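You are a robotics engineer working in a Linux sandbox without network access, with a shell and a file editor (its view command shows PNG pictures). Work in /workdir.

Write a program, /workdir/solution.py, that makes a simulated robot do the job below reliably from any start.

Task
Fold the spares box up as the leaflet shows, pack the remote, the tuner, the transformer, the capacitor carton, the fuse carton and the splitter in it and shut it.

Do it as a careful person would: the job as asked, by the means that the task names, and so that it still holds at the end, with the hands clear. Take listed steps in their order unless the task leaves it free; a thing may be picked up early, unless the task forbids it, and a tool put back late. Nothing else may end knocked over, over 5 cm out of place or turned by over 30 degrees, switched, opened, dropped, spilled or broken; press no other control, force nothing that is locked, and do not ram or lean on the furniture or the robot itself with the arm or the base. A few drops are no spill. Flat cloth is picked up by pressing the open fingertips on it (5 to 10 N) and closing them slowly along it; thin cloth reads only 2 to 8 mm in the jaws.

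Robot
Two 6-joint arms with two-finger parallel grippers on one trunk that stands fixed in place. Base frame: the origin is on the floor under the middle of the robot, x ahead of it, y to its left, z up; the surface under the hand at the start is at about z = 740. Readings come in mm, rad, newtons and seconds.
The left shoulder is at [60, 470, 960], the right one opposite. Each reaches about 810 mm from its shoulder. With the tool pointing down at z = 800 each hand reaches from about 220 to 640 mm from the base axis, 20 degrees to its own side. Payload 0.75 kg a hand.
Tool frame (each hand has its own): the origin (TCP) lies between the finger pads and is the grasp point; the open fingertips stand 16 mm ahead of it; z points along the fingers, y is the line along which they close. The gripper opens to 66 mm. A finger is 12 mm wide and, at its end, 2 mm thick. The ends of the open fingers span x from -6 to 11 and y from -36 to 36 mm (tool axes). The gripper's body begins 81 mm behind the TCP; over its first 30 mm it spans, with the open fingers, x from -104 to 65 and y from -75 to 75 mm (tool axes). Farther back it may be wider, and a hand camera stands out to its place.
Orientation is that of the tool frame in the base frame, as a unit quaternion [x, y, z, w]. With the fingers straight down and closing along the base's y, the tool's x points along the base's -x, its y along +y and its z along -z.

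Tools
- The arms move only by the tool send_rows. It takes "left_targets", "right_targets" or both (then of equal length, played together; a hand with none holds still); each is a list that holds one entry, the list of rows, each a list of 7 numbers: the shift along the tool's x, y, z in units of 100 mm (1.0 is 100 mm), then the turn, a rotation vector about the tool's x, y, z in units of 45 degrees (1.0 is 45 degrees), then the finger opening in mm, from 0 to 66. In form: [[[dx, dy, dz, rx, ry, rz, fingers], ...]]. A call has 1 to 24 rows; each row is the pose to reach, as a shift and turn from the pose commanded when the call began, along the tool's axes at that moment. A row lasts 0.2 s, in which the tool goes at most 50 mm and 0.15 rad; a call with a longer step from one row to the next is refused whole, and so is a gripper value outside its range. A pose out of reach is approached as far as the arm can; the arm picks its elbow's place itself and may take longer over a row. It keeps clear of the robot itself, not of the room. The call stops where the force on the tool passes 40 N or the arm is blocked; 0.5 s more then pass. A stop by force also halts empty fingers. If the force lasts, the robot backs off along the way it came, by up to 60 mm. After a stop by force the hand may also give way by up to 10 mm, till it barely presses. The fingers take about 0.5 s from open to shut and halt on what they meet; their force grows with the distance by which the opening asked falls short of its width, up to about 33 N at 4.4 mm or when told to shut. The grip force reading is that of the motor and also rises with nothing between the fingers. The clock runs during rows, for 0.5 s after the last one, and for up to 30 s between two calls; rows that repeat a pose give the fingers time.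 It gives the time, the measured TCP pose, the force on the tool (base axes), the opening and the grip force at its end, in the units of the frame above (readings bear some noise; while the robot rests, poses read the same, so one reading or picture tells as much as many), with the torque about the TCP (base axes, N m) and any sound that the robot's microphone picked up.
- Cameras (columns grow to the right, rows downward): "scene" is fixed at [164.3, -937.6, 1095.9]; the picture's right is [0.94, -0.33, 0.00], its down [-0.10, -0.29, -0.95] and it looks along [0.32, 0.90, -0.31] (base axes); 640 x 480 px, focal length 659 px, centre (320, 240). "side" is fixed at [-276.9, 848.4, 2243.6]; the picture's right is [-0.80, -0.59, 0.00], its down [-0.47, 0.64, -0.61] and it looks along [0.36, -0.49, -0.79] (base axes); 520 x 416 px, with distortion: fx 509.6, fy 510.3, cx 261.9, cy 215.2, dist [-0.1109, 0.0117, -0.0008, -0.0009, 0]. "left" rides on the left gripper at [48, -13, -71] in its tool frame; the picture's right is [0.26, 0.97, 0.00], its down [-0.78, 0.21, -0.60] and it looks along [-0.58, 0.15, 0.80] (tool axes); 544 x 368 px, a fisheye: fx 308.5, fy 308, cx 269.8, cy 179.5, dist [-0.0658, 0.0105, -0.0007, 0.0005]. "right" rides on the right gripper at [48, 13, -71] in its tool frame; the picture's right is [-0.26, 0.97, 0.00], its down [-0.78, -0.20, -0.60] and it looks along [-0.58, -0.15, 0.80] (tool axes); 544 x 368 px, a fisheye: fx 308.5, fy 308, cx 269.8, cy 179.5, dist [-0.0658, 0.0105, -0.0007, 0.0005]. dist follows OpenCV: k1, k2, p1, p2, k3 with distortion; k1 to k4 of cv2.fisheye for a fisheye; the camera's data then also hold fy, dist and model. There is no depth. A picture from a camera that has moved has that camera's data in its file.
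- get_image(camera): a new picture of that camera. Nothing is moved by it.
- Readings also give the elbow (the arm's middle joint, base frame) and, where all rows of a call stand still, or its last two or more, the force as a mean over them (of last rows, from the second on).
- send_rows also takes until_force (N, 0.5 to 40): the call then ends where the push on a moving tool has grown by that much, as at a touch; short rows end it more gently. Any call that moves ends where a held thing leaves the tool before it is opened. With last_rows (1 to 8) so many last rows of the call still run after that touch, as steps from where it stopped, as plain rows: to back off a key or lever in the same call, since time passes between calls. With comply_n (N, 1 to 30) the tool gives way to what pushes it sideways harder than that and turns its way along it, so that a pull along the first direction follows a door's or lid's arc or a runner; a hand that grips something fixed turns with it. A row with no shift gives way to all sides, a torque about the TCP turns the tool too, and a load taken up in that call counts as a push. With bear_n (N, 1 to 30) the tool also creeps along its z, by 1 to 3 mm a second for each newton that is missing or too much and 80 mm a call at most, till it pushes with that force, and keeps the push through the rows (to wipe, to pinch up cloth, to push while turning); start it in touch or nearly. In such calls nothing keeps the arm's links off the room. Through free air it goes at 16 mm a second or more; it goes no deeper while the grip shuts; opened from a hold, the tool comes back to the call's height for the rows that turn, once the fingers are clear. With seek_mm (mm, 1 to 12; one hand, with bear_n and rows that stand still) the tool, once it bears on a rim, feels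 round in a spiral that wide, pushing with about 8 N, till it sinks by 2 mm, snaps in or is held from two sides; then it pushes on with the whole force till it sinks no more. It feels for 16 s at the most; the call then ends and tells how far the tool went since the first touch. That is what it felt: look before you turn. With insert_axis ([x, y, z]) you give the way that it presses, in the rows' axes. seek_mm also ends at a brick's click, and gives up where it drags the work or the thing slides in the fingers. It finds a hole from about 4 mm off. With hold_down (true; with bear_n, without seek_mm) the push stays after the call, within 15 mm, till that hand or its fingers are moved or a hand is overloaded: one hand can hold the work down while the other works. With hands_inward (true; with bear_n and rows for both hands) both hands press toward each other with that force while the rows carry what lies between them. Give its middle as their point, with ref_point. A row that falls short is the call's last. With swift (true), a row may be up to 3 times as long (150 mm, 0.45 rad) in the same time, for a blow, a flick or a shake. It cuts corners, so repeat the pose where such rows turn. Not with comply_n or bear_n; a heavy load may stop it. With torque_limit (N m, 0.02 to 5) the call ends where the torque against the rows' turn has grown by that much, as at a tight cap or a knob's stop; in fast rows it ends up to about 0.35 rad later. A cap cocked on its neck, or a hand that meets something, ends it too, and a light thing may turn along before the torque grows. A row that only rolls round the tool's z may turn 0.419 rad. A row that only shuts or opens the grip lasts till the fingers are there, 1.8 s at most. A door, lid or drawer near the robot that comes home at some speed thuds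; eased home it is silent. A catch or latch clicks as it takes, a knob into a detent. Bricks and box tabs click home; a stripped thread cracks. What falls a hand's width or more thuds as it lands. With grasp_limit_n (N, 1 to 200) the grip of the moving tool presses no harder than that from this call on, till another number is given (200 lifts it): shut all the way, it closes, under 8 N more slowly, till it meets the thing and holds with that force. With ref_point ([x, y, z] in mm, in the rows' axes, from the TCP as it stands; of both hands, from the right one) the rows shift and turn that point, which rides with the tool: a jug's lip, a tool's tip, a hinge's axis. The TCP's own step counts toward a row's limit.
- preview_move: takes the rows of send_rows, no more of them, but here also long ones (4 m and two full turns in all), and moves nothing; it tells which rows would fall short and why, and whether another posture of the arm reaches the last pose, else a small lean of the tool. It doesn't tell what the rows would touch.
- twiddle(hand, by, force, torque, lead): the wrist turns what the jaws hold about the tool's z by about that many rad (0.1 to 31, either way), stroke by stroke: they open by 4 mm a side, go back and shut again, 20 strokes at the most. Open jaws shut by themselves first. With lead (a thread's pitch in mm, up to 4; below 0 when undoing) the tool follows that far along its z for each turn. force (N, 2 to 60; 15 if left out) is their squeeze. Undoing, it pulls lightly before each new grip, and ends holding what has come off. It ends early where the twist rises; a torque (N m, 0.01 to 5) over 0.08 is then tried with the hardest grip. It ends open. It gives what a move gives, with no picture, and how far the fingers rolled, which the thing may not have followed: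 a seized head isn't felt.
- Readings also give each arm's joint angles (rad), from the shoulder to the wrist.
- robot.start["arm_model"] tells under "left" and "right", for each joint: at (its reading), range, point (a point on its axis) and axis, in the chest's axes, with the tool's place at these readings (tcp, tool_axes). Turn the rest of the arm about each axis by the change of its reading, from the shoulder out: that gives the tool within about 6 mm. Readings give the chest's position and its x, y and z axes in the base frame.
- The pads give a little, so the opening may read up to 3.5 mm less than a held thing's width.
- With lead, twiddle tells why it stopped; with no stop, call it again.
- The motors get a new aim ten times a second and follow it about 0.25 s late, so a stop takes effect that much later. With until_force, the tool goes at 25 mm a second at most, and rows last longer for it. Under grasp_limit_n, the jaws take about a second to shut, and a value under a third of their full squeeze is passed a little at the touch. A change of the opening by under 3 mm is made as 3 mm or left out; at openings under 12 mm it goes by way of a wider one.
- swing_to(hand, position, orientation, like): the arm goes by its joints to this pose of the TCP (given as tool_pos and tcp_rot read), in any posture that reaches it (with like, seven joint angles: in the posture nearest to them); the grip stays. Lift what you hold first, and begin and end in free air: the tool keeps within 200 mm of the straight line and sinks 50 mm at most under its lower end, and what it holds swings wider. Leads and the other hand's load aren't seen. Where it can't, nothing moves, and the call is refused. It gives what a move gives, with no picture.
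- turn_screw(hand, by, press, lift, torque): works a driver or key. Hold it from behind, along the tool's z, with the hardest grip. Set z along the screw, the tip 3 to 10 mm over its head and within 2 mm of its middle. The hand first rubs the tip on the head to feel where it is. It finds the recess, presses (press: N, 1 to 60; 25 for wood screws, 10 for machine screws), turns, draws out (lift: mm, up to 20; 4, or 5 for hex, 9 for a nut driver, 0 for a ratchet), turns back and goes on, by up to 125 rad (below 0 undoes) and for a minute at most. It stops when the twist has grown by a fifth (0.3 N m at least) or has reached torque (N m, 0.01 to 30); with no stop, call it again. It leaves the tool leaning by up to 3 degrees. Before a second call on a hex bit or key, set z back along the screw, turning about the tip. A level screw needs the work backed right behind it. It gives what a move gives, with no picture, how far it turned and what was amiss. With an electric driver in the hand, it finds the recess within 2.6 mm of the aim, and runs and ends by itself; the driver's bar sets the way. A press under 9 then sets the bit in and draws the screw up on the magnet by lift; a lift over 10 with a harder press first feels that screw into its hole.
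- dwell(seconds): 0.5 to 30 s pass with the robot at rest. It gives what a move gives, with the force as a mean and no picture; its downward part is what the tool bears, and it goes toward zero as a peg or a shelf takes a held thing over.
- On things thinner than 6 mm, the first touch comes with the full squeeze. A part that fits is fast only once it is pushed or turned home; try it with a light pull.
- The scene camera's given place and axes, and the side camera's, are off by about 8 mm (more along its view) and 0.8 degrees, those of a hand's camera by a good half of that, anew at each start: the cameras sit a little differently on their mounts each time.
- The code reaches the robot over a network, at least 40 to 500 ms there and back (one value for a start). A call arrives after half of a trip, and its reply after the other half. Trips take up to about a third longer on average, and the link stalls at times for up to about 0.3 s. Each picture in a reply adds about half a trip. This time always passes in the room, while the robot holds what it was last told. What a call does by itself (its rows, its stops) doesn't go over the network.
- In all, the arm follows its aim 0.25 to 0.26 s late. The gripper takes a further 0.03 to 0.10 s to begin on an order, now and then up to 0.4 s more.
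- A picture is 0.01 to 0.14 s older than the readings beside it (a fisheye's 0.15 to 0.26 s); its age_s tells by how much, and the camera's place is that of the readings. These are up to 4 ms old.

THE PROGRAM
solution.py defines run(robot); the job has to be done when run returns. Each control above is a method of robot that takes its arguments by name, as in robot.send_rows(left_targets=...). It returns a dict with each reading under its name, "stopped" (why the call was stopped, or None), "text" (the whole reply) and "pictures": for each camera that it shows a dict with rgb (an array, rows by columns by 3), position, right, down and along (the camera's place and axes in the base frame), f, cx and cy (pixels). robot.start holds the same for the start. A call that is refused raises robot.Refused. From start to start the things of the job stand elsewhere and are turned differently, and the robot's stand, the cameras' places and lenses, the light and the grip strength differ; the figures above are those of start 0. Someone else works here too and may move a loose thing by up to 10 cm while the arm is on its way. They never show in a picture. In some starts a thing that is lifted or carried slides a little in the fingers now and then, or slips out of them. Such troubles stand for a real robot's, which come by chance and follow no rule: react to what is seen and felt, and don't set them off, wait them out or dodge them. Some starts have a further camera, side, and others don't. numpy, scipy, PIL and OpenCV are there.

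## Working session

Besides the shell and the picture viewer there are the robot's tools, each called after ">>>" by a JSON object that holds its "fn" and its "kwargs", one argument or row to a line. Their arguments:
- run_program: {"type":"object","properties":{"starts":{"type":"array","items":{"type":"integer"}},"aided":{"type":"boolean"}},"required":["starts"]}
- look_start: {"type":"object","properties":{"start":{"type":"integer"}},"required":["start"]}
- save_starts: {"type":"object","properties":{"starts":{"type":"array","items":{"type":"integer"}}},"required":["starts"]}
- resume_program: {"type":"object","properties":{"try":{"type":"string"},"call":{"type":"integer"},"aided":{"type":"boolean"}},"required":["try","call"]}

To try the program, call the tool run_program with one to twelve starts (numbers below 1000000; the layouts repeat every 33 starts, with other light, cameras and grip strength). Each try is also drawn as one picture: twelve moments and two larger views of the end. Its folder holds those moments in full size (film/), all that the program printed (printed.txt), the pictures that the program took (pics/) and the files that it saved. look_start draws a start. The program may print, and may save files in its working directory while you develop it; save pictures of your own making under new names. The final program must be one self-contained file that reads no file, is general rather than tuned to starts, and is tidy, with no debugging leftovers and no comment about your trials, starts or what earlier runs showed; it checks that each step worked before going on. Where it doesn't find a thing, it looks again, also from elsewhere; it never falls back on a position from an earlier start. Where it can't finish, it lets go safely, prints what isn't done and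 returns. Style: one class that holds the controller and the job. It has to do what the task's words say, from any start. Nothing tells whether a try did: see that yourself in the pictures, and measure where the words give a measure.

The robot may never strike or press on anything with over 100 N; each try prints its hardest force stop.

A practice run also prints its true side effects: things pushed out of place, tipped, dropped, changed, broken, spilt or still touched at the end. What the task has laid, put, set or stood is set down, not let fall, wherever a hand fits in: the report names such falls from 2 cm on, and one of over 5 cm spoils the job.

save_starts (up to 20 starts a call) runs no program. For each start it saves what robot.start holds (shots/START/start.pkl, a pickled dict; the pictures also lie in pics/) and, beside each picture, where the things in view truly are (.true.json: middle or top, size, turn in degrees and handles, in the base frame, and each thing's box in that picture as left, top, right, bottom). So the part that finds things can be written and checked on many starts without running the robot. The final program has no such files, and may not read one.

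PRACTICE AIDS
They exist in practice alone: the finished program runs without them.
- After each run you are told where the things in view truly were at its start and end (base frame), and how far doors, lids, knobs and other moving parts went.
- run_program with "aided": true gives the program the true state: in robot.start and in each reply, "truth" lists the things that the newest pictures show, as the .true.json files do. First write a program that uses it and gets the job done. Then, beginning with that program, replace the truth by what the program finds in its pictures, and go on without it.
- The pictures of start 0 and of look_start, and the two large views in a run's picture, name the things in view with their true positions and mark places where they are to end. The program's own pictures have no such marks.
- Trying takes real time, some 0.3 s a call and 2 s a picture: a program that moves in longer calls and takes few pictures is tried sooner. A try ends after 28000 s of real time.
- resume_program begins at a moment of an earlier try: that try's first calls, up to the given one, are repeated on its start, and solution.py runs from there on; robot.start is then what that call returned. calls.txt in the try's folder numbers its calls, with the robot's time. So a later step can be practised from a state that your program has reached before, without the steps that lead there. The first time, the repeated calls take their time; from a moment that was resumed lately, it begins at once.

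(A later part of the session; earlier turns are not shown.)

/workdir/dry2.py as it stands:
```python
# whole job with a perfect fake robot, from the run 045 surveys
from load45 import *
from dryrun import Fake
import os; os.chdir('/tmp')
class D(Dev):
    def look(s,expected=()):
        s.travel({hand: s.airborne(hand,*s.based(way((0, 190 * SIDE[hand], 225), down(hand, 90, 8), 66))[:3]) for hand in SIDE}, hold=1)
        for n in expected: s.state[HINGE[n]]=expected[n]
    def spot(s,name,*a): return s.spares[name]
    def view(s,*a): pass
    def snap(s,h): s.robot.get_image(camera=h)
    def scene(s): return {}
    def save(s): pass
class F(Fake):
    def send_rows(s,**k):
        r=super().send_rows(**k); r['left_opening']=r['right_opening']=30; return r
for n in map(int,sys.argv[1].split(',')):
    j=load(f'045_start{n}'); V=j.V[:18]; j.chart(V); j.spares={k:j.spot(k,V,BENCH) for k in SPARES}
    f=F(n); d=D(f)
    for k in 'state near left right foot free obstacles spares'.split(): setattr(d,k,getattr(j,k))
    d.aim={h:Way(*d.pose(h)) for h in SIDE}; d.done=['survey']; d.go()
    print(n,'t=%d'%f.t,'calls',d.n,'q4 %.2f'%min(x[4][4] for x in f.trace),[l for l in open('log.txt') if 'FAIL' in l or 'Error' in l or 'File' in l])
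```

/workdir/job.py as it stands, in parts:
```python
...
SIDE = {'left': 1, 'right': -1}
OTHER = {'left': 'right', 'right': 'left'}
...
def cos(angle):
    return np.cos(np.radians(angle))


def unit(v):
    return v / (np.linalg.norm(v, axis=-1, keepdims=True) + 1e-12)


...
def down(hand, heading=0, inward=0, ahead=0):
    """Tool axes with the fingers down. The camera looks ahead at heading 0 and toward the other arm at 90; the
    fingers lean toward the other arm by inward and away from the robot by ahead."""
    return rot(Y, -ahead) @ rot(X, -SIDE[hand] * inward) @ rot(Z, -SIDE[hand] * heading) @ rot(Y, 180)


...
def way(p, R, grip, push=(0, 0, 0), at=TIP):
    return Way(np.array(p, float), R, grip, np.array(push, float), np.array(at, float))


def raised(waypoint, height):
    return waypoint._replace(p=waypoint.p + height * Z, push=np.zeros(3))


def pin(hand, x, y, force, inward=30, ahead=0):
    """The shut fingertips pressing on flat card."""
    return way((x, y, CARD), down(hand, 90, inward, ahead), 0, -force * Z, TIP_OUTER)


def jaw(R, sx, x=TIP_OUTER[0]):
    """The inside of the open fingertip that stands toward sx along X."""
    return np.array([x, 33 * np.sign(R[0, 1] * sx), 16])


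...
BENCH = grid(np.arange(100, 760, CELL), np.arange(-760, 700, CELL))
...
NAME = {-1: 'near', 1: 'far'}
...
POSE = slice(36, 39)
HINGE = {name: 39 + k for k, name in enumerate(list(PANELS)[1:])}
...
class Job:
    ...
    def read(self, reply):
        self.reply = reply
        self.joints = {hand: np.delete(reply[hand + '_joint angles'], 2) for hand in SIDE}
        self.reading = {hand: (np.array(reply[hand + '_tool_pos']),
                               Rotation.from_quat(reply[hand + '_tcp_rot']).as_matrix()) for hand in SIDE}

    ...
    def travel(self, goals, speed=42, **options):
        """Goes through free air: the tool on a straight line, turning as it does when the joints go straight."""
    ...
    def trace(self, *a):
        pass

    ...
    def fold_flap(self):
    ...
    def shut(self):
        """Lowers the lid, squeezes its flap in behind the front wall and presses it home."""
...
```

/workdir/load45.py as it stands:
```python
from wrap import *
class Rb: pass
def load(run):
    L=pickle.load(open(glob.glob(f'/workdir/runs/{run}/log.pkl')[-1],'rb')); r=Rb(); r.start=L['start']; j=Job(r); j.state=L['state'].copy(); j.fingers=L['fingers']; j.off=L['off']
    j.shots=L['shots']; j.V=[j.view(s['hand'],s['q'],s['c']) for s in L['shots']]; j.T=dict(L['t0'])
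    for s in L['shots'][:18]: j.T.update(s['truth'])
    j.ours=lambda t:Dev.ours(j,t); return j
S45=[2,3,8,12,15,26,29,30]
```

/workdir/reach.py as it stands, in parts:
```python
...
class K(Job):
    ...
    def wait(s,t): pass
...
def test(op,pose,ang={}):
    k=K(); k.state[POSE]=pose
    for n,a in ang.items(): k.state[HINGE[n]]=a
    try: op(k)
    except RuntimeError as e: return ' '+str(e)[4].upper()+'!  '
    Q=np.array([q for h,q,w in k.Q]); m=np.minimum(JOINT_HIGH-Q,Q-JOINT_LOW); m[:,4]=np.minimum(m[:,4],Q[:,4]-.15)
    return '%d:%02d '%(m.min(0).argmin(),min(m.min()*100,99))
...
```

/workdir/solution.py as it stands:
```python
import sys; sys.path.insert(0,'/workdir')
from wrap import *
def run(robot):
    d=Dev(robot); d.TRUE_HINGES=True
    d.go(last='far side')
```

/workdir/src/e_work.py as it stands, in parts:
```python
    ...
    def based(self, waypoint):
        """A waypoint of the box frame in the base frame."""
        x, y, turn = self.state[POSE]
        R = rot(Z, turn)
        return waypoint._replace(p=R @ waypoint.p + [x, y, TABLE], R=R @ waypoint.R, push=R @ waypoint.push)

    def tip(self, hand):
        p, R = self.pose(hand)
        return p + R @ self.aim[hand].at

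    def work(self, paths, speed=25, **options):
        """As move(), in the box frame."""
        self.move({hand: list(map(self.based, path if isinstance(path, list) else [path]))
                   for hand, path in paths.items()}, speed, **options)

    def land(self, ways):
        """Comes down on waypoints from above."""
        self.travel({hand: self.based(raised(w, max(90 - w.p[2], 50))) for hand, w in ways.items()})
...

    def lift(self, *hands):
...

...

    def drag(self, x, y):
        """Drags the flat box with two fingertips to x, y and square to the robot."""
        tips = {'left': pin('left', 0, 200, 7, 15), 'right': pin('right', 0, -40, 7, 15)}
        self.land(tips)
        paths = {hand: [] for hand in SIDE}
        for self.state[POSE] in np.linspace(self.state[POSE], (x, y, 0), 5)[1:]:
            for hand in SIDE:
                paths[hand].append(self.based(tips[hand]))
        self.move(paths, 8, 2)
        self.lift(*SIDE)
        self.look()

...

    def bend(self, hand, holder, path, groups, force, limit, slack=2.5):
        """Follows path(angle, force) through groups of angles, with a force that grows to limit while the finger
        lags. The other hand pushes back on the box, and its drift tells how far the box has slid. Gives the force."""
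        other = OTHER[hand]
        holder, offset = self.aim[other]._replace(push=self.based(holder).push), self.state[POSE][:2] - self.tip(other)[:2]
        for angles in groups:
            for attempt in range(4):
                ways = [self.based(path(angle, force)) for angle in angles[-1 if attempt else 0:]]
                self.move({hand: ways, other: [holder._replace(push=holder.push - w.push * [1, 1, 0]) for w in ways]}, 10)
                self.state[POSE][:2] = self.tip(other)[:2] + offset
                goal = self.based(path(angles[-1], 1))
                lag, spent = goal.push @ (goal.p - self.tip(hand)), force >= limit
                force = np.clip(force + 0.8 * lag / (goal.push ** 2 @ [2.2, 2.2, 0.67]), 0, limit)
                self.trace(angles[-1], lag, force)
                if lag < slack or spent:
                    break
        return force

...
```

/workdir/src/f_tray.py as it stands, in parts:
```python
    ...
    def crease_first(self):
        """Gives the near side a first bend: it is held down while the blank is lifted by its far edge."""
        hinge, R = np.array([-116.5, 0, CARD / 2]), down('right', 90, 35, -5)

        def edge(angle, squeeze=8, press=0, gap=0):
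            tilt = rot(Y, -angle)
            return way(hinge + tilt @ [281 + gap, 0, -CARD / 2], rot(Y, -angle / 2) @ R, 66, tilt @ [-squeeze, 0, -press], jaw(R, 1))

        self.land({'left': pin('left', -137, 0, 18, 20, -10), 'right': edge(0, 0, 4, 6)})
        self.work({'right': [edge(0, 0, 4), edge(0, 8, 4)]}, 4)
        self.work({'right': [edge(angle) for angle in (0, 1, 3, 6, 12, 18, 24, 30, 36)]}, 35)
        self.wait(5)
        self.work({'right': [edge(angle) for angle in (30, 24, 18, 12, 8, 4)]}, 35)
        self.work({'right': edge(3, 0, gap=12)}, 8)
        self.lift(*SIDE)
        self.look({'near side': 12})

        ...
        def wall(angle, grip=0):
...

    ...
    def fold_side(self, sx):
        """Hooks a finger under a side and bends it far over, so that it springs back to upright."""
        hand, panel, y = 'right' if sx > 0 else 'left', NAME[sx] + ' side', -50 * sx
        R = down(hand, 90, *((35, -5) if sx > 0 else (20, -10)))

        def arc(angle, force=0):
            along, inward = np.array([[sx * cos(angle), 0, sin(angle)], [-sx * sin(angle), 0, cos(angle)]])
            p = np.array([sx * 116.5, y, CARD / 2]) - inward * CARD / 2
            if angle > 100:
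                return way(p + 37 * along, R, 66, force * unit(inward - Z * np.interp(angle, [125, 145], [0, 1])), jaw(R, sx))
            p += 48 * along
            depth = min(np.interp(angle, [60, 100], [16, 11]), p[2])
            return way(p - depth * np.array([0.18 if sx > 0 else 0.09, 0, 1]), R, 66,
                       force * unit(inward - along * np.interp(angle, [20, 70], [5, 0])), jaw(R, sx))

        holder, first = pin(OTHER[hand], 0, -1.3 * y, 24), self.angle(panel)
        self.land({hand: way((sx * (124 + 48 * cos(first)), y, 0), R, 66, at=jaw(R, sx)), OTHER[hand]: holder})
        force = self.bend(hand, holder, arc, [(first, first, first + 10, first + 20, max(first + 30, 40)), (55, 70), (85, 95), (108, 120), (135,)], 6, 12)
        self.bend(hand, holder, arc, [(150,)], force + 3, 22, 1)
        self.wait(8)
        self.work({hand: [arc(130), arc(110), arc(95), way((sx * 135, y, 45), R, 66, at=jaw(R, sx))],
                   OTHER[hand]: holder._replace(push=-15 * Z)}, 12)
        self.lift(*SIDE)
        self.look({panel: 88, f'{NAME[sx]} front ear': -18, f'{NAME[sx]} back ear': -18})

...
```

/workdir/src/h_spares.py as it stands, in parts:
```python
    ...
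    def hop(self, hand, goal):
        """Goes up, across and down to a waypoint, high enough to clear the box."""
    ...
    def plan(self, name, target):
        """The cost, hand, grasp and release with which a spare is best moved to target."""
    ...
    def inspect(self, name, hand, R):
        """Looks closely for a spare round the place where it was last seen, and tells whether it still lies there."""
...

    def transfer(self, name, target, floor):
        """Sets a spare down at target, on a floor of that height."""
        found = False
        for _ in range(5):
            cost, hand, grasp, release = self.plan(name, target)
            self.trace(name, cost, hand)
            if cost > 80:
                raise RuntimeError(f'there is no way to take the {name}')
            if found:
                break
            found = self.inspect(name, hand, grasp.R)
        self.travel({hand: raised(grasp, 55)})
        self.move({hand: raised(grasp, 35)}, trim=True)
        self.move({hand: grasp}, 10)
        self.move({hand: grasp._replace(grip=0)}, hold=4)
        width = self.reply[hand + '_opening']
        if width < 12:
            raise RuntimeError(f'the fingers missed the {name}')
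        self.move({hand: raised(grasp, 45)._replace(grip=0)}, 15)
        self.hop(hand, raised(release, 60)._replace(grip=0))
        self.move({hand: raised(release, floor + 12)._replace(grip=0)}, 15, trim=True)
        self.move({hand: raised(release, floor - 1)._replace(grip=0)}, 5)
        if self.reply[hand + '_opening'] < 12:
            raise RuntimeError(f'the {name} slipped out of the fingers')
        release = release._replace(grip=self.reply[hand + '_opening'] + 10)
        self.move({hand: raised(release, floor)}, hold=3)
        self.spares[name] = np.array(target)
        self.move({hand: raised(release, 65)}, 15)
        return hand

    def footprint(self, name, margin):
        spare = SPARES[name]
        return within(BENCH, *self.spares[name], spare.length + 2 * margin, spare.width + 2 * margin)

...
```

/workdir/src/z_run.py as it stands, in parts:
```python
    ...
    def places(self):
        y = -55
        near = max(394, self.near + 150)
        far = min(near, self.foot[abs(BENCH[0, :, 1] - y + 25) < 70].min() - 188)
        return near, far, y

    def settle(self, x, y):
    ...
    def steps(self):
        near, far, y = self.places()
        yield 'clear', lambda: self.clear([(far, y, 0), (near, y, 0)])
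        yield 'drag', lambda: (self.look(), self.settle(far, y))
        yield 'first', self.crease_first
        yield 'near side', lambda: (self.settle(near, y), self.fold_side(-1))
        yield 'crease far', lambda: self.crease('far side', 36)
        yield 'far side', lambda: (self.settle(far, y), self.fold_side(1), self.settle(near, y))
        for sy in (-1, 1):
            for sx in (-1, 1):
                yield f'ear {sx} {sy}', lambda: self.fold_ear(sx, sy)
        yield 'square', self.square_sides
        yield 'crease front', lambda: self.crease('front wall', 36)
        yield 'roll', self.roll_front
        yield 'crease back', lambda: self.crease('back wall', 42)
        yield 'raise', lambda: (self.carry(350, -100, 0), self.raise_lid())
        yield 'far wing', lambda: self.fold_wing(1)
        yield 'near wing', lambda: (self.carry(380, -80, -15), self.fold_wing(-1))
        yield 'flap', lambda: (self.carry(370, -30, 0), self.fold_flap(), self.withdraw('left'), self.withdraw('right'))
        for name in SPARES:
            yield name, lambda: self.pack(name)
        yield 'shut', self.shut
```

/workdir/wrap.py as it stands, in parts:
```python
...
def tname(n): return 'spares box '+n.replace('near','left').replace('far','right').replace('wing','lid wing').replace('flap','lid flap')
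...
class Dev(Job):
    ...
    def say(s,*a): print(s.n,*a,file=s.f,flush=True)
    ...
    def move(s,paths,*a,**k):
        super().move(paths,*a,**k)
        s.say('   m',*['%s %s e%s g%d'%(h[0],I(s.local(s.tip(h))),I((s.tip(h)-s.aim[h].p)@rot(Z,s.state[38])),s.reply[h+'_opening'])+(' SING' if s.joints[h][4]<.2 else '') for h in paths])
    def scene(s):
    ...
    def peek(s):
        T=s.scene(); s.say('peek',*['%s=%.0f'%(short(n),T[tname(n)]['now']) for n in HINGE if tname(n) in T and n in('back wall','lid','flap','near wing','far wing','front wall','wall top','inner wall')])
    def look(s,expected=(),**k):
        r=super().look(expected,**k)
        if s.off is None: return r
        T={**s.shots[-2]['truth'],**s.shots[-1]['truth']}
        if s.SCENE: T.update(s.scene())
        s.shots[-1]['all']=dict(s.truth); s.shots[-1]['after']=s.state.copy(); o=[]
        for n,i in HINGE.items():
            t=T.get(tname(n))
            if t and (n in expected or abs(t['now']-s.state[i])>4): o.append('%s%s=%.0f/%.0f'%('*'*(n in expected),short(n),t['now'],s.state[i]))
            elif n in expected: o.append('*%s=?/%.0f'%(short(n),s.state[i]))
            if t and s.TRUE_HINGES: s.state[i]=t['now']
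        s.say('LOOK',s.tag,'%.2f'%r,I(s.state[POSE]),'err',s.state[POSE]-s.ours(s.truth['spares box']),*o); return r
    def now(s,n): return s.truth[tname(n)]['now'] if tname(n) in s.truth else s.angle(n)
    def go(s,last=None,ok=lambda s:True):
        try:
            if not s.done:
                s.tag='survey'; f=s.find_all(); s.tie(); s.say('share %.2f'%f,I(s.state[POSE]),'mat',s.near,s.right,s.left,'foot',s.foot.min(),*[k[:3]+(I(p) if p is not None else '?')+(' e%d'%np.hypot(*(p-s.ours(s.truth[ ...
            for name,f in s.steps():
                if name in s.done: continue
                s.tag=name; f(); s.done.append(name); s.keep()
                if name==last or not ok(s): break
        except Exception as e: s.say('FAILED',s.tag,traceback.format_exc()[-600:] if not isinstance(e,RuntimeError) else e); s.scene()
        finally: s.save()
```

```bash
cd /workdir && python - <<'E'
def sub(p,a,b):
    s=open(p).read(); assert s.count(a)==1,(p,a,s.count(a)); open(p,'w').write(s.replace(a,b))
p='src/e_work.py'; s=open(p).read()
i=s.index('    def drag(self'); j=s.index('    def bend(self')
s=s[:i]+'''    def pull(self, ways, goal):
        """Takes the box along to goal with the fingers that are on it; they pull the harder the more they lag."""
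        paths = {hand: [] for hand in ways}
        for self.state[POSE] in np.linspace(self.state[POSE], goal, 5)[1:]:
            for hand in ways:
                paths[hand].append(self.based(ways[hand]))
        self.move(paths, 10, 2.5)
        for _ in range(4):
            lags = {hand: (self.aim[hand].p - self.tip(hand)) * [1, 1, 0] for hand in ways}
            if max(map(np.linalg.norm, lags.values())) < 3:
                break
            self.move({hand: self.aim[hand]._replace(push=self.aim[hand].push + 0.4 * lags[hand]) for hand in ways})

    def drag(self, x, y):
        """Drags the flat box with two fingertips to x, y and square to the robot."""
        tips = {'left': pin('left', 0, 200, 5, 15), 'right': pin('right', 0, -40, 5, 15)}
        self.land(tips)
        self.pull(tips, (x, y, 0))
        self.lift(*SIDE)
        self.look()

    def carry(self, x, y, turn):
        """Slides the tray by its front wall."""
        grasp = way((0, -88.3, 24), down('right'), 40)
        self.land({'right': grasp})
        self.work({'right': grasp._replace(grip=0)}, hold=3)
        self.pull({'right': grasp._replace(grip=0)}, (x, y, turn))
        self.work({'right': grasp}, hold=3)
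        self.lift('right')
        self.look()

'''+s[j:]
open(p,'w').write(s)
p='src/f_tray.py'
sub(p,"""        self.land({'left': pin('left', -137, 0, 18, 20, -10), 'right': edge(0, 0, 4, 6)})
        self.work({'right': [edge(0, 0, 4), edge(0, 8, 4)]}, 4)
        self.work({'right': [edge(angle) for angle in (0, 1, 3, 6, 12, 18, 24, 30, 36)]}, 35)
        self.wait(5)
        self.work({'right': [edge(angle) for angle in (30, 24, 18, 12, 8, 4)]}, 35)
""","""        holder = pin('left', -129, 0, 20, 20, -10)
        self.land({'left': holder, 'right': edge(0, 0, 4, 6)})
        self.work({'right': [edge(0, 0, 4), edge(0, 8, 4)]}, 4)
        self.work({'right': [edge(angle) for angle in (0, 1, 3, *range(6, 43, 6))], 'left': holder}, 35)
        self.wait(5)
        self.peek()
        self.work({'right': [edge(angle, 3 + angle / 9) for angle in (36, 30, 24, 18, 12, 8, 4)],
                   'left': [holder._replace(push=-force * Z) for force in (16, 12, 8, 5, 3)]}, 35)
        self.peek()
""")
sub(p,"""        R = down(hand, 90, *((35, -5) if sx > 0 else (20, -10)))

        def arc(angle, force=0):
""","""
        def arc(angle, force=0):
            R = down(hand, 90, 35 if sx > 0 else np.interp(angle, [30, 90], [10, 20]), -4.5 * sx)
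""")
sub(p,"[0.18 if sx > 0 else 0.09, 0, 1]","[0.17 * sx, 0, 1]")
sub(p,"""        self.land({hand: way((sx * (124 + 48 * cos(first)), y, 0), R, 66, at=jaw(R, sx)), OTHER[hand]: holder})
""","""        self.land({hand: arc(0)._replace(p=np.array([sx * (124 + 48 * cos(first)), y, 0])), OTHER[hand]: holder})
""")
sub(p,"arc(95), way((sx * 135, y, 45), R, 66, at=jaw(R, sx))],","arc(95), arc(95)._replace(p=np.array([sx * 135, y, 45]))],")
sub('src/z_run.py',"""        near = max(394, self.near + 150)
        far = min(near, self.foot[abs(BENCH[0, :, 1] - y + 25) < 70].min() - 188)
        return near, far, y
""","""        far = self.foot[abs(BENCH[0, :, 1] - y + 25) < 70].min() - 188
        near = max(np.clip(far, 394, 405), self.near + 150)
        return near, min(near, far), y
""")
sub('wrap.py',"""        r=super().look(expected,**k)
        if s.off is None: return r
        T={**s.shots[-2]['truth'],**s.shots[-1]['truth']}
        if s.SCENE: T.update(s.scene())
""","""        T=dict(s.scene()) if expected and s.SCENE else {}
        r=super().look(expected,**k)
        if s.off is None: return r
        T.update(s.shots[-1]['truth'])
""")
sub('wrap.py',"""for n in HINGE if tname(n) in T and n in('back wall','lid','flap','near wing','far wing','front wall','wall top','inner wall')])""","""for n in HINGE if tname(n) in T and abs(T[tname(n)]['now'])>1.5])""")
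sub('wrap.py',"""        s.say('   m',*[""","""        if s.tag!='survey': s.say('   m',*[""")
E
./build; cat reach.py; python dry2.py 2,12,30
```

```text
# reach of each op over box poses (no robot)
from wrap import *
class K(Job):
    def __init__(s): s.state=np.zeros(STATE_SIZE); s.aim={h:Way(np.array([330,400*SIDE[h],1030.]),down(h,20)) for h in SIDE}; s.Q=[]; s.reply={'heard':'click'}
    def move(s,paths,speed=25,turn=6.5,**k):
        paths={h:p if isinstance(p,list) else [p] for h,p in paths.items()}
        for row in s.samples(paths,40,15):
            for h,w in row.items(): s.Q.append((h,s.joints_for(h,w),w)); s.aim[h]=w
    def travel(s,goals,**k):
        for h,w in goals.items(): s.Q.append((h,s.joints_for(h,w),w)); s.aim[h]=w
    def wait(s,t): pass
    def look(s,e=()): pass
    def tip(s,h): return s.aim[h].p
def test(op,pose,ang={}):
    k=K(); k.state[POSE]=pose
    for n,a in ang.items(): k.state[HINGE[n]]=a
    try: op(k)
    except RuntimeError as e: return ' '+str(e)[4].upper()+'!  '
    Q=np.array([q for h,q,w in k.Q]); m=np.minimum(JOINT_HIGH-Q,Q-JOINT_LOW); m[:,4]=np.minimum(m[:,4],Q[:,4]-.15)
    return '%d:%02d '%(m.min(0).argmin(),min(m.min()*100,99))
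if __name__=='__main__':
    A={'near side':88,'back wall':12}
    ops=dict(first=lambda k:k.crease_first(),sideN=lambda k:k.fold_side(-1),crF=lambda k:k.crease('far side',36),sideF=lambda k:k.fold_side(1),eNF=lambda k:k.fold_ear(-1,-1),eFF=lambda k:k.fold_ear(1,-1),eNB=lambda k:k.fold_ear(-1,1),eFB=lambda k:k.fold_ear(1,1),
      sq=lambda k:k.square_sides(),crFW=lambda k:k.crease('front wall',36),roll=lambda k:k.roll_front(),crBW=lambda k:k.crease('back wall',42),rais=lambda k:k.raise_lid())
    print(' '*10,*('%-5s'%n for n in ops))
    for x in (375,395,420):
        for y in (-160,-130,-100,-70,-40,-10): print('%d %-6d'%(x,y),*(test(op,(x,y,0),A if n!='sideN' else {}) for n,op in ops.items()))
    A={'back wall':41}
    ops=dict(wN20=lambda k:k.fold_wing(-1),wN28=lambda k:k.fold_wing(-1,28),wF20=lambda k:k.fold_wing(1),wF28=lambda k:k.fold_wing(1,28),flap=lambda k:k.fold_flap(),shut=lambda k:k.shut())
    print(' '*10,*('%-5s'%n for n in ops))
    for x in (340,370,400):
        for y in (-130,-90,-50,-10): print('%d %-6d'%(x,y),' | '.join(' '.join(test(op,(x,y,t),A) for n,op in ops.items()) for t in (0,15,30)))
2 t=916 calls 425 q4 0.32 []
12 t=899 calls 421 q4 0.32 []
30 t=958 calls 446 q4 0.34 []
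```

```bash
cd /workdir && python - <<'E'
def sub(p,a,b):
    s=open(p).read(); assert s.count(a)==1,(p,a,s.count(a)); open(p,'w').write(s.replace(a,b))
p='src/h_spares.py'; s=open(p).read()
i=s.index('    def transfer(self'); j=s.index('    def footprint(self')
s=s[:i]+'''    def convey(self, name, hand, grasp, release, floor):
        """Takes a spare at grasp and sets it down at release, on a floor of that height."""
        self.travel({hand: raised(grasp, 55)})
        self.move({hand: raised(grasp, 35)}, trim=True)
        self.move({hand: grasp}, 10)
        self.move({hand: grasp._replace(grip=0)}, hold=4)
        if self.reply[hand + '_opening'] < 12:
            raise RuntimeError(f'the fingers missed the {name}')
        self.move({hand: raised(grasp, 45)._replace(grip=0)}, 15)
        self.hop(hand, raised(release, 60)._replace(grip=0))
        self.move({hand: raised(release, floor + 12)._replace(grip=0)}, 15, trim=True)
        self.move({hand: raised(release, floor - 1)._replace(grip=0)}, 5)
        if self.reply[hand + '_opening'] < 12:
            raise RuntimeError(f'the {name} slipped out of the fingers')
        release = release._replace(grip=self.reply[hand + '_opening'] + 10)
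        self.move({hand: raised(release, floor)}, hold=3)
        self.move({hand: raised(release, 65)}, 15)

    def transfer(self, name, target, floor):
        """Moves a spare to target. If it is missed or slips out of the fingers, it is looked for and taken anew."""
        found = False
        for _ in range(14):
            cost, hand, grasp, release = self.plan(name, target)
            self.trace(name, cost, hand)
            if cost > 80:
                break
            if not found:
                found = self.inspect(name, hand, grasp.R)
                continue
            try:
                self.convey(name, hand, grasp, release, floor)
                self.spares[name] = np.array(target)
                return hand
            except RuntimeError as trouble:
                self.trace(trouble)
                self.spares[name][:2], found = self.tip(hand)[:2], False
                self.move({hand: self.aim[hand]._replace(grip=min(self.reply[hand + '_opening'] + 10, 66))}, hold=2)
                self.lift(hand)
        raise RuntimeError(f'the {name} cannot be taken')

'''+s[j:]
open(p,'w').write(s)
E
./build; python dry2.py 2
```

```text
2 t=916 calls 425 q4 0.32 []
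```

>>> {"fn": "resume_program", "kwargs": {
  "try": "047_start0",
  "call": 77,
  "aided": true
}}

```text
start 0: the program ran to its end; ended at 347 s after 103 calls; force stops 0; side effects: none; picture: runs/048_start0/film.png
truly, at the start (base frame, mm): spares box middle [394.0, -49.0, 741.0], turned -6.0 degrees; remote middle [394.0, 402.0, 749.0], turned -175.0 degrees; spares box inside top [394.0, -47.0, 743.0], turned -6.0 degrees; tuner middle [415.0, -426.0, 748.0], turned -163.0 degrees; transformer middle [597.0, 379.0, 756.0], turned -124.0 degrees; capacitor carton middle [445.0, -330.0, 755.0], turned 98.0 degrees; fuse carton middle [555.0, -458.0, 751.0], turned -68.0 degrees; splitter middle [327.0, -318.0, 750.0], turned 14.0 degrees; spares box inner wall middle [376.0, -218.0, 741.0], turned to 0.0 degrees (shut 90.0, open 0.0); spares box wall top middle [379.0, -191.0, 741.0], turned to -0.0 degrees (shut 90.0, open 0.0); spares box back wall middle [406.0, 66.0, 741.0], turned to -0.0 degrees (shut 90.0, open 0.0); spares box left back ear middle [266.0, 80.0, 741.0], turned to 0.0 degrees (shut 90.0, open 0.0); spares box front wall middle [382.0, -164.0, 741.0], turned to -0.0 degrees (shut 90.0, open 0.0); reflector screen middle [470.0, -563.0, 785.0], turned -90.0 degrees; spares box left side middle [254.0, -34.0, 741.0], turned to 0.0 degrees (shut 90.0, open 0.0); spares box right front ear middle [522.0, -180.0, 741.0], turned to -0.0 degrees (shut 90.0, open 0.0)
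truly, at the end (base frame, mm): spares box middle [408.0, -52.0, 741.0], turned -3.0 degrees; remote middle [394.0, 402.0, 749.0], turned -175.0 degrees; spares box inside top [408.0, -50.0, 743.0], turned -3.0 degrees; tuner middle [415.0, -426.0, 748.0], turned -163.0 degrees; transformer middle [597.0, 379.0, 756.0], turned -124.0 degrees; capacitor carton middle [439.0, -332.0, 755.0], turned 34.0 degrees; fuse carton middle [555.0, -458.0, 751.0], turned -68.0 degrees; splitter middle [327.0, -318.0, 750.0], turned 14.0 degrees; spares box inner wall middle [397.0, -222.0, 742.0], turned to -0.0 degrees (shut 90.0, open 0.0); spares box lid middle [421.0, 174.0, 742.0], turned to -0.0 degrees (shut 90.0, open 0.0); spares box wall top middle [399.0, -195.0, 742.0], turned to -0.0 degrees (shut 90.0, open 0.0); spares box back wall middle [414.0, 64.0, 742.0], turned to 0.0 degrees (shut 90.0, open 0.0); spares box front wall middle [401.0, -167.0, 742.0], turned to 0.0 degrees (shut 90.0, open 0.0); spares box right front ear middle [524.0, -176.0, 765.0], turned to -10.4 degrees (shut 90.0, open 0.0); spares box right back ear middle [537.0, 55.0, 765.0], turned to -10.4 degrees (shut 90.0, open 0.0); spares box left back ear middle [289.0, 69.0, 765.0], turned to -18.1 degrees (shut 90.0, open 0.0)
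truly, parts that move: spares box inner wall turns from 90 (shut) to 0 (open) degrees: 0 at the start, 0 to 0 on the way, -0 at the end; spares box wall top turns from 90 (shut) to 0 (open) degrees: -0 at the start, -0 to -0 on the way, -0 at the end; spares box back wall turns from 90 (shut) to 0 (open) degrees: -0 at the start, -0.1 to 12.7 on the way, 0 at the end; spares box left back ear turns from 90 (shut) to 0 (open) degrees: 0 at the start, -38.3 to 1.2 on the way, -18.1 at the end; spares box front wall turns from 90 (shut) to 0 (open) degrees: -0 at the start, -0 to 2.1 on the way, 0 at the end; spares box left side turns from 90 (shut) to 0 (open) degrees: 0 at the start, 0 to 149.2 on the way, 88.3 at the end; spares box right front ear turns from 90 (shut) to 0 (open) degrees: -0 at the start, -25.3 to 0.7 on the way, -10.4 at the end; spares box lid flap turns from 90 (shut) to 0 (open) degrees: 0 at the start, 0 to 0 on the way, 0 at the end
```

```bash
cd /workdir && ./lg 048_start0 | grep -v " m l (.*,\(8\|9\|22\)[0-9]) .* r (.*,\(8\|9\|22\)[0-9]) "
```

```text
77 resumed after ['clear'] 162.4
81 LOOK drag 0.82 (388,-51,-6) err [0.1 -0.2 -0.1]
83 m l (-2,199,18) e(-2,-1,3) g0 r (-1,-39,15) e(-1,1,-1) g0
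84 m l (-3,201,2) e(-3,1,-1) g0 r (-1,-43,0) e(-1,-3,-2) g0
85 m l (4,205,2) e(4,5,-1) g0 r (-9,-39,1) e(-9,1,-2) g0
86 m l (-3,200,2) e(-3,0,0) g0 r (3,-44,1) e(3,-4,-1) g0
87 m l (-3,199,2) e(-3,-1,0) g0 r (4,-45,1) e(4,-5,-1) g0
88 m l (-3,199,2) e(-3,-1,0) g0 r (4,-45,1) e(4,-5,-2) g0
89 m l (0,200,2) e(0,0,0) g0 r (-5,-34,1) e(-5,6,-2) g0
94 LOOK drag 0.85 (397,-54,-4) err [-0.3 -1.3 0.1]
96 m l (0,200,15) e(0,0,0) g0 r (-1,-43,15) e(-1,-3,0) g0
97 m l (-3,202,2) e(-3,2,-1) g0 r (-3,-43,0) e(-3,-3,-2) g0
98 m l (4,204,2) e(4,4,0) g0 r (-6,-38,1) e(-6,2,-1) g0
99 m l (0,201,2) e(0,1,-1) g0 r (-1,-40,1) e(-1,0,-2) g0
104 LOOK drag 0.84 (402,-54,-3) err [-0.3 -1. -0.7]
105 KEPT drag t=206
107 m l (-130,-1,17) e(-1,-1,1) g0 r (173,0,14) e(3,0,1) g65
108 m l (-129,4,2) e(0,4,-1) g0 r (171,-1,-2) e(1,-1,-2) g65
109 m r (165,-4,-2) e(1,-4,-2) g65
110 m r (94,-6,186) e(1,-6,-2) g65 l (-130,4,2) e(-1,4,-1) g0
112 peek fW=2 bW=13 ns=41 fs=6
113 m r (164,-3,20) e(0,-3,0) g65 l (-130,4,2) e(-1,4,0) g0
114 peek ns=6
115 m r (177,-1,16) e(0,-1,1) g65
121 LOOK first 0.81 (403,-54,-2) err [1.3 -1. -0.1] *ns=14/15
122 KEPT first t=236
124 m l (-170,50,14) e(0,0,1) g65 r (-2,-64,14) e(-2,1,-2) g0
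125 m l (-171,54,-3) e(-1,4,-3) g65 r (-4,-67,1) e(-4,-2,-2) g0
126 m l (-156,53,11) e(-7,3,-7) g65 r (-4,-67,0) e(-4,-2,-3) g0
126 . 44.2 3.9 7.6
127 m l (-156,53,11) e(-7,3,-7) g65 r (-4,-67,0) e(-4,-2,-3) g0
127 . 44.2 3.9 9.2
128 m l (-156,53,11) e(-7,3,-7) g65 r (-5,-67,0) e(-4,-2,-3) g0
128 . 44.2 3.5 10.6
129 m l (-156,53,11) e(-7,3,-7) g65 r (-4,-67,0) e(-4,-2,-3) g0
129 . 44.2 3.5 12.0
130 m l (-116,52,33) e(15,2,1) g65 r (-4,-66,0) e(-4,-2,-2) g0
130 . 70 -14.7 6.2
131 m l (-112,51,34) e(0,1,-4) g65 r (-4,-67,0) e(-4,-2,-2) g0
131 . 95 -0.0 6.2
132 m l (-100,51,30) e(0,1,-4) g65 r (-5,-66,0) e(-4,-1,-2) g0
132 . 120 -2.1 5.2
133 m l (-93,51,25) e(-1,1,-3) g65 r (-4,-67,0) e(-4,-1,-2) g0
133 . 135 -2.1 3.6
134 m l (-89,51,21) e(-4,1,0) g65 r (-4,-68,0) e(-3,-2,-2) g0
134 . 150 1.4 8.1
135 m l (-87,51,21) e(-2,1,0) g65 r (-5,-66,1) e(-4,-2,-2) g0
135 . 150 0.1 8.2
137 m l (-133,51,43) e(2,1,-2) g65 r (-4,-68,0) e(-4,-3,-2) g0
143 LOOK near side 0.83 (404,-54,-3) err [1.1 -0.1 0.1] *ns=88/87 *nfe=-18/-18 *nbe=-18/-18
144 KEPT near side t=276
146 m l (-115,28,35) e(2,3,-2) g40 r (138,-2,17) e(1,-2,1) g0
147 m l (-116,25,24) e(1,0,0) g40 r (135,-3,0) e(-2,-3,-2) g0
148 m l (-116,23,25) e(1,-2,1) g1
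149 m l (-60,24,153) e(-1,-1,-4) g1
151 m r (138,0,90) e(1,0,0) g0
152 m l (-116,23,25) e(2,-2,1) g1
153 m l (-116,23,24) e(2,-2,0) g29
154 m l (-117,22,91) e(0,-3,1) g29
159 LOOK crease far 0.90 (405,-56,-3) err [0.3 -0.2 0.2] *fs=17/17
160 KEPT crease far t=308
161 m r (170,-51,89) e(0,-1,-1) g65 l (2,63,90) e(2,-2,0) g0
162 m r (170,-52,10) e(0,-2,-3) g65 l (1,63,17) e(1,-2,2) g0
163 m r (171,-51,0) e(1,-1,0) g65 l (-3,67,1) e(-3,2,-2) g0
164 m r (151,-53,18) e(3,-3,-2) g65 l (-3,67,1) e(-3,2,-2) g0
164 . 46.6 2.0 6.8
165 m r (133,-53,30) e(1,-3,-2) g65 l (-3,67,1) e(-3,1,-2) g0
165 . 70 1.4 7.4
166 m r (108,-52,33) e(-4,-2,-5) g65 l (-3,67,1) e(-3,1,-2) g0
166 . 95 -4.5 5.7
167 m r (99,-52,31) e(0,-2,-3) g65 l (-4,67,1) e(-3,0,-2) g0
167 . 120 -1.2 5.2
168 m r (94,-53,28) e(3,-3,-1) g65 l (-3,68,1) e(-3,1,-2) g0
168 . 135 0.6 5.6
169 m r (90,-52,23) e(5,-2,2) g65 l (-3,67,1) e(-3,0,-2) g0
169 . 150 3.7 12.5
170 m r (89,-52,22) e(4,-2,1) g65 l (-3,67,1) e(-3,0,-2) g0
170 . 150 1.5 14.0
171 m r (88,-52,21) e(3,-2,0) g65 l (-4,68,1) e(-3,0,-2) g0
171 . 150 0.7 14.7
173 m r (135,-48,45) e(0,2,0) g65 l (-3,67,1) e(-3,2,-2) g0
179 LOOK far side 0.87 (402,-55,-4) err [0.1 -0.7 -0.7] *fs=86/84 *ffe=-10/-11 *fbe=-10/-10
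180 KEPT far side t=347
```

```bash
cd /workdir && python - <<'E'
def sub(p,a,b):
    s=open(p).read(); assert s.count(a)==1,(p,a,s.count(a)); open(p,'w').write(s.replace(a,b))
p='src/f_tray.py'
sub(p,"np.interp(angle, [30, 90], [10, 20])","np.interp(angle, [55, 95], [10, 20])")
sub(p,"""            return way(p - depth * np.array([0.17 * sx, 0, 1]), R, 66,
                       force * unit(inward - along * np.interp(angle, [20, 70], [5, 0])), jaw(R, sx))
""","""            return way(p - depth * np.array([0.17 * sx, 0, 1]), R, 66, -force * sx * X, jaw(R, sx))
""")
sub('wrap.py',"""    def go(s,last=None,ok=lambda s:True):""","""    def good(s):
        W={'first':('near side',8,30),'near side':('near side',80,100),'crease far':('far side',8,30),'far side':('far side',78,100),'crease front':('front wall',10,30),'roll':('inner wall',92,104),'crease back':('back wall',8,30),'raise':('back wall',30,60),'far wing':('far wing',80,100),'near wing':('near wing',80,100),'flap':('flap',50,75)}
        for sx in (-1,1):
            for sy in (-1,1): W[f'ear {sx} {sy}']=(f"{NAME[sx]} {'back' if sy>0 else 'front'} ear",78,105)
        if s.tag in W:
            n,a,b=W[s.tag]
            if not a<=s.now(n)<=b: s.say('NOT GOOD',n,s.now(n)); return False
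        return True
    def go(s,last=None,ok=lambda s:s.good()):""")
E
./build; sed -i "s/last='far side'/last=None/" solution.py; cat > lq <<'E'
#!/bin/bash
# log without the routine lift/look moves
./lg $1 | grep -vE " m l \(-?[0-9]+,-?[0-9]+,(8|9|21|22|23)[0-9]\) .* r \(-?[0-9]+,-?[0-9]+,(8|9|21|22|23)[0-9]\) "
E
cat > ls_ <<'E'
#!/bin/bash
# log summary
./lg $1 | grep -vE "^[0-9]+ (m |\. |KEPT)"
E
chmod +x lq ls_
```

```text
(no output)
```

>>> {"fn": "resume_program", "kwargs": {
  "try": "048_start0",
  "call": 180,
  "aided": true
}}

```text
start 0: the program ran to its end; ended at 1123 s after 381 calls; force stops 0; side effects: none; picture: runs/049_start0/film.png
truly, at the start (base frame, mm): spares box middle [394.0, -49.0, 741.0], turned -6.0 degrees; remote middle [394.0, 402.0, 749.0], turned -175.0 degrees; spares box inside top [394.0, -47.0, 743.0], turned -6.0 degrees; tuner middle [415.0, -426.0, 748.0], turned -163.0 degrees; transformer middle [597.0, 379.0, 756.0], turned -124.0 degrees; capacitor carton middle [445.0, -330.0, 755.0], turned 98.0 degrees; fuse carton middle [555.0, -458.0, 751.0], turned -68.0 degrees; splitter middle [327.0, -318.0, 750.0], turned 14.0 degrees; spares box inner wall middle [376.0, -218.0, 741.0], turned to 0.0 degrees (shut 90.0, open 0.0); spares box wall top middle [379.0, -191.0, 741.0], turned to -0.0 degrees (shut 90.0, open 0.0); spares box back wall middle [406.0, 66.0, 741.0], turned to -0.0 degrees (shut 90.0, open 0.0); spares box left back ear middle [266.0, 80.0, 741.0], turned to 0.0 degrees (shut 90.0, open 0.0); spares box front wall middle [382.0, -164.0, 741.0], turned to -0.0 degrees (shut 90.0, open 0.0); reflector screen middle [470.0, -563.0, 785.0], turned -90.0 degrees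; spares box left side middle [254.0, -34.0, 741.0], turned to 0.0 degrees (shut 90.0, open 0.0); spares box right front ear middle [522.0, -180.0, 741.0], turned to -0.0 degrees (shut 90.0, open 0.0)
truly, at the end (base frame, mm): spares box middle [374.0, -38.0, 741.0], turned 0.0 degrees; remote middle [375.0, 21.0, 752.0], turned -92.0 degrees; spares box inside top [374.0, -36.0, 743.0], turned 0.0 degrees; tuner middle [435.0, -37.0, 751.0], turned 180.0 degrees; transformer middle [300.0, -34.0, 759.0], turned 179.0 degrees; capacitor carton middle [369.0, -32.0, 758.0], turned -5.0 degrees; fuse carton middle [341.0, -84.0, 754.0], turned 0.0 degrees; splitter middle [409.0, -84.0, 753.0], turned 0.0 degrees; spares box wall top middle [374.0, -126.0, 790.0], turned to 79.1 degrees (shut 90.0, open 0.0); spares box front wall middle [374.0, -129.0, 766.0], turned to 89.5 degrees (shut 90.0, open 0.0); spares box inner wall middle [374.0, -122.0, 767.0], turned to 99.9 degrees (shut 90.0, open 0.0); spares box lid flap middle [374.0, -119.0, 765.0], turned to 89.3 degrees (shut 90.0, open 0.0); spares box back wall middle [375.0, 54.0, 766.0], turned to 90.5 degrees (shut 90.0, open 0.0); spares box right front ear middle [462.0, -126.0, 766.0], turned to 89.6 degrees (shut 90.0, open 0.0); spares box left front ear middle [287.0, -126.0, 766.0], turned to 89.6 degrees (shut 90.0, open 0.0); spares box left back ear middle [285.0, 51.0, 766.0], turned to 90.0 degrees (shut 90.0, open 0.0)
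truly, parts that move: spares box inner wall turns from 90 (shut) to 0 (open) degrees: 0 at the start, 0 to 111.5 on the way, 99.9 at the end; spares box wall top turns from 90 (shut) to 0 (open) degrees: -0 at the start, -0 to 96.7 on the way, 79.1 at the end; spares box back wall turns from 90 (shut) to 0 (open) degrees: -0 at the start, -0.1 to 90.5 on the way, 90.5 at the end; spares box left back ear turns from 90 (shut) to 0 (open) degrees: 0 at the start, -38.3 to 152 on the way, 90 at the end; spares box front wall turns from 90 (shut) to 0 (open) degrees: -0 at the start, -0 to 90.6 on the way, 89.5 at the end; spares box left side turns from 90 (shut) to 0 (open) degrees: 0 at the start, 0 to 149.2 on the way, 89.9 at the end; spares box right front ear turns from 90 (shut) to 0 (open) degrees: -0 at the start, -25.3 to 147.2 on the way, 89.6 at the end; spares box left front ear turns from 90 (shut) to 0 (open) degrees: -0 at the start, -38.3 to 150.6 on the way, 89.6 at the end
```

```bash
cd /workdir && ./ls_ 049_start0; ./lq 049_start0 | awk '/KEPT splitter/{f=1} f'
```

```text
180 resumed after ['far side'] 347.2
195 LOOK ear -1 -1 0.82 (398,-52,-4) err [0.7 -1. -0.6] ns=80/86 *nfe=87/87
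211 LOOK ear 1 -1 0.89 (399,-50,-4) err [1.2 0. -0.6] *ffe=84/88
227 LOOK ear -1 1 0.91 (397,-53,-4) err [0.3 -0.4 0.2] *nbe=88/89
243 LOOK ear 1 1 0.92 (397,-55,-4) err [1.1 -1.2 0.1] *fbe=89/89
255 LOOK square 0.93 (399,-56,-4) err [0.8 -0.7 -0.1] *ns=89/88 *fs=87/85
271 LOOK crease front 0.89 (397,-57,-5) err [0.5 -1. 0. ] *fW=16/17
287 !! heard: click, click
294 LOOK roll 0.93 (395,-53,-6) err [1.1 -0.1 -0.4] *fW=90/88 *Wt=80/83 *iW=99/100 ffe=90/83
310 LOOK crease back 0.81 (393,-55,-6) err [0.3 0.4 -0.4] *bW=14/13
322 LOOK raise 0.69 (350,-101,0) err [-0.3 -0.1 0.2]
334 LOOK raise 0.58 (349,-105,-1) err [0. 0.4 -0.5] *bW=40/39
353 LOOK far wing 0.55 (346,-106,-1) err [1.6 0.3 -0.6] *fw=86/84
365 LOOK near wing 0.64 (384,-80,-14) err [0.9 0.9 -0.2]
384 LOOK near wing 0.63 (381,-82,-15) err [0.6 -0. -0.4] flap=-7/0 *nw=84/81
396 LOOK flap 0.58 (371,-32,0) err [2.2 0.5 0.1]
410 LOOK flap 0.56 (370,-31,0) err [1.5 0.2 -0. ] *flap=58/60
541 peek fW=90 Wt=79 iW=100 bW=90 lid=71 flap=80 nbe=90 fbe=90
543 peek fW=90 Wt=79 iW=100 bW=90 lid=72 flap=100 nbe=90 fbe=90
545 peek fW=90 Wt=79 iW=100 bW=90 lid=73 flap=120 nbe=90 fbe=90
547 peek fW=90 Wt=79 iW=100 bW=90 lid=77 flap=123 nbe=90 fbe=90
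549 peek fW=90 Wt=79 iW=100 bW=90 lid=80 flap=122 nbe=90 fbe=90
551 peek fW=90 Wt=79 iW=100 bW=90 lid=79 flap=96 nbe=90 fbe=90
553 peek fW=90 Wt=79 iW=100 bW=90 lid=91 flap=89 nbe=90 ffe=90
560 LOOK shut 0.70 (370,-39,-1) err [1.8 1.1 -0.5] *bW=90/90 *lid=91/95 *flap=89/90
529 KEPT splitter t=1056
530 m l (0,355,161) e(0,0,-3) g0
532 m l (2,131,195) e(2,3,-3) g0
534 m l (-4,4,88) e(-4,-5,2) g0
535 m r (0,-88,134) e(0,0,0) g34
536 m r (1,-80,107) e(1,-1,0) g34
537 m r (0,-74,93) e(0,-1,-2) g35
538 m l (-2,108,39) e(-2,-2,1) g0
539 m l (3,94,38) e(3,1,0) g0
540 m r (-1,-69,91) e(-1,0,-2) g35 l (0,93,38) e(0,0,0) g0
541 peek fW=90 Wt=79 iW=100 bW=90 lid=71 flap=80 nbe=90 fbe=90
542 m r (-1,-64,86) e(-1,1,-3) g32 l (1,92,38) e(1,-1,0) g0
543 peek fW=90 Wt=79 iW=100 bW=90 lid=72 flap=100 nbe=90 fbe=90
544 m r (0,-60,85) e(0,1,-2) g30 l (1,91,38) e(1,-2,0) g0
545 peek fW=90 Wt=79 iW=100 bW=90 lid=73 flap=120 nbe=90 fbe=90
546 m r (0,-62,75) e(0,2,-2) g30 l (1,91,38) e(1,-2,0) g0
547 peek fW=90 Wt=79 iW=100 bW=90 lid=77 flap=123 nbe=90 fbe=90
548 m r (-1,-62,64) e(-1,4,-2) g30 l (0,90,39) e(0,-3,1) g0
549 peek fW=90 Wt=79 iW=100 bW=90 lid=80 flap=122 nbe=90 fbe=90
550 m r (0,-54,75) e(0,2,-1) g33 l (-3,87,38) e(-3,-6,0) g0
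551 peek fW=90 Wt=79 iW=100 bW=90 lid=79 flap=96 nbe=90 fbe=90
552 m r (-4,-60,45) e(-4,0,-5) g65
553 peek fW=90 Wt=79 iW=100 bW=90 lid=91 flap=89 nbe=90 ffe=90
554 m r (1,-58,64) e(1,2,2) g65 l (-3,104,40) e(-3,-6,2) g0
560 LOOK shut 0.70 (370,-39,-1) err [1.8 1.1 -0.5] *bW=90/90 *lid=91/95 *flap=89/90
561 KEPT shut t=1122
```

View /workdir/runs/049_start0/film.png

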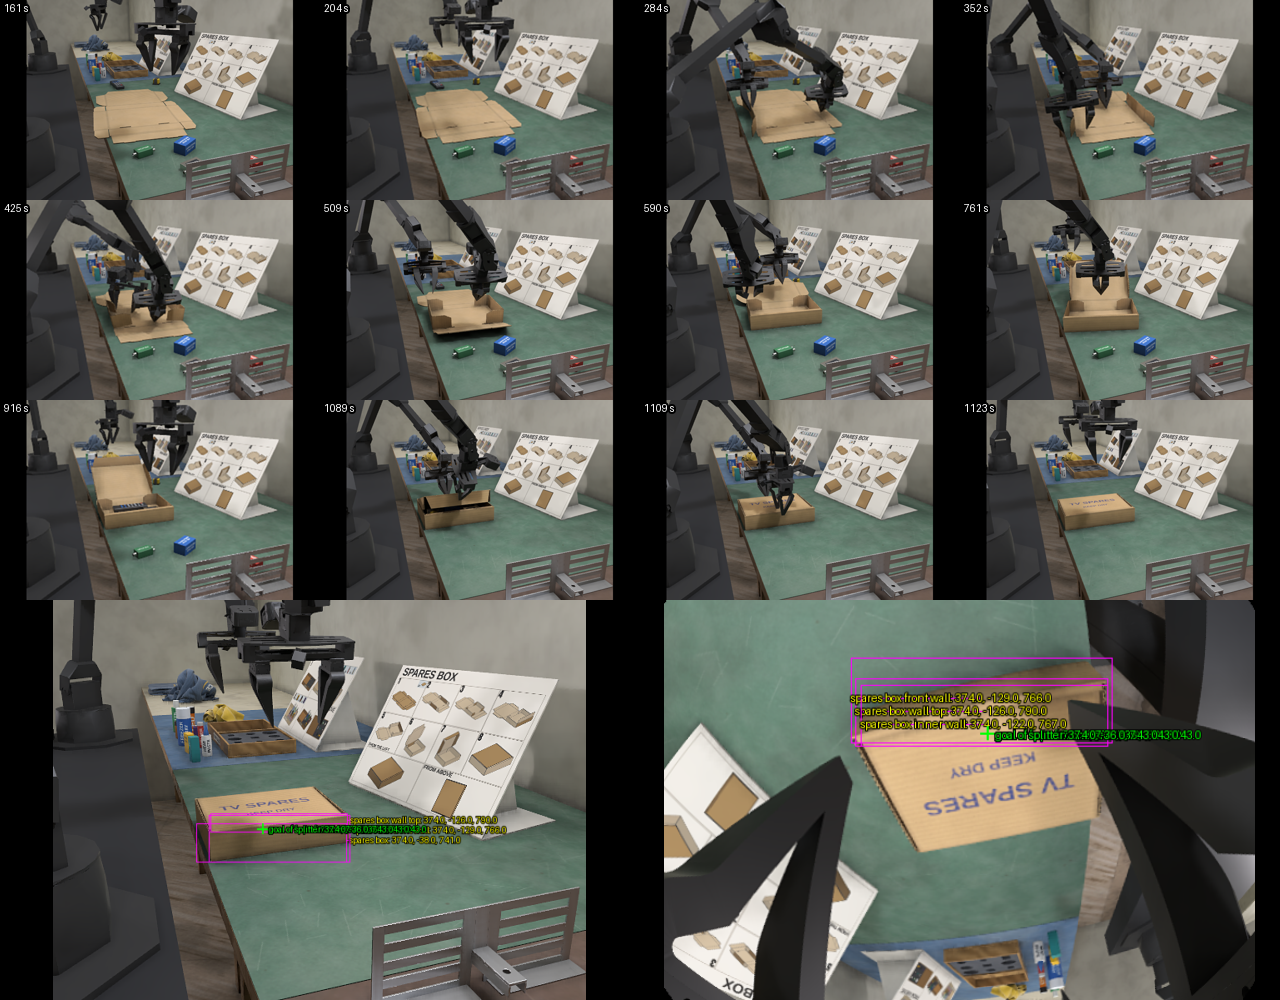

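```bash
cd /workdir && python - <<'E'
from reach import *
A={'back wall':41}
ops=dict(flap=lambda k:k.fold_flap(),shut=lambda k:k.shut())
for x in (370,380,390,400):
    for y in (-50,-30,-10): print('%d %-6d'%(x,y),' | '.join(' '.join(test(op,(x,y,t),A) for n,op in ops.items()) for t in (-5,0,5)))
E
```

```text
370 -50    4:20  4:38  | 4:16  4:37  | 4:12  4:28 
370 -30    4:26  4:37  | 4:21  4:37  | 4:18  4:29 
370 -10    4:31  4:35  | 4:27  4:37  | 4:23  4:29 
380 -50    4:19  4:40  | 4:15  4:39  | 4:11  4:30 
380 -30    4:25  4:38  | 4:21  4:39  | 4:17  4:30 
380 -10    4:30  4:37  | 4:26  4:39  | 4:22  4:31 
390 -50    4:19  4:42  | 4:14  4:41  | 4:10  4:32 
390 -30    4:24  4:40  | 4:20  4:41  | 4:16  4:32 
390 -10    4:30  4:38  | 4:25  4:41  | 4:21  4:33 
400 -50    4:18  4:43  | 4:13  4:43  | 4:09  4:34 
400 -30    4:24  4:42  | 4:19  4:43  | 4:15  4:34 
400 -10    4:29  4:40  | 4:24  4:43  | 4:20  4:34 
```

```bash
cd /workdir && sed -i "s/self.carry(370, -30, 0)/self.carry(max(370, self.near + 140), -30, 0)/" src/z_run.py && ./build && sed -i "s/d.TRUE_HINGES=True/d.TRUE_HINGES=False/" solution.py && cat solution.py && df -h /workdir | tail -1
```

```text
import sys; sys.path.insert(0,'/workdir')
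from wrap import *
def run(robot):
    d=Dev(robot); d.TRUE_HINGES=False
    d.go(last=None)
/dev/vda        252G  3.1G   79G   4% /
```

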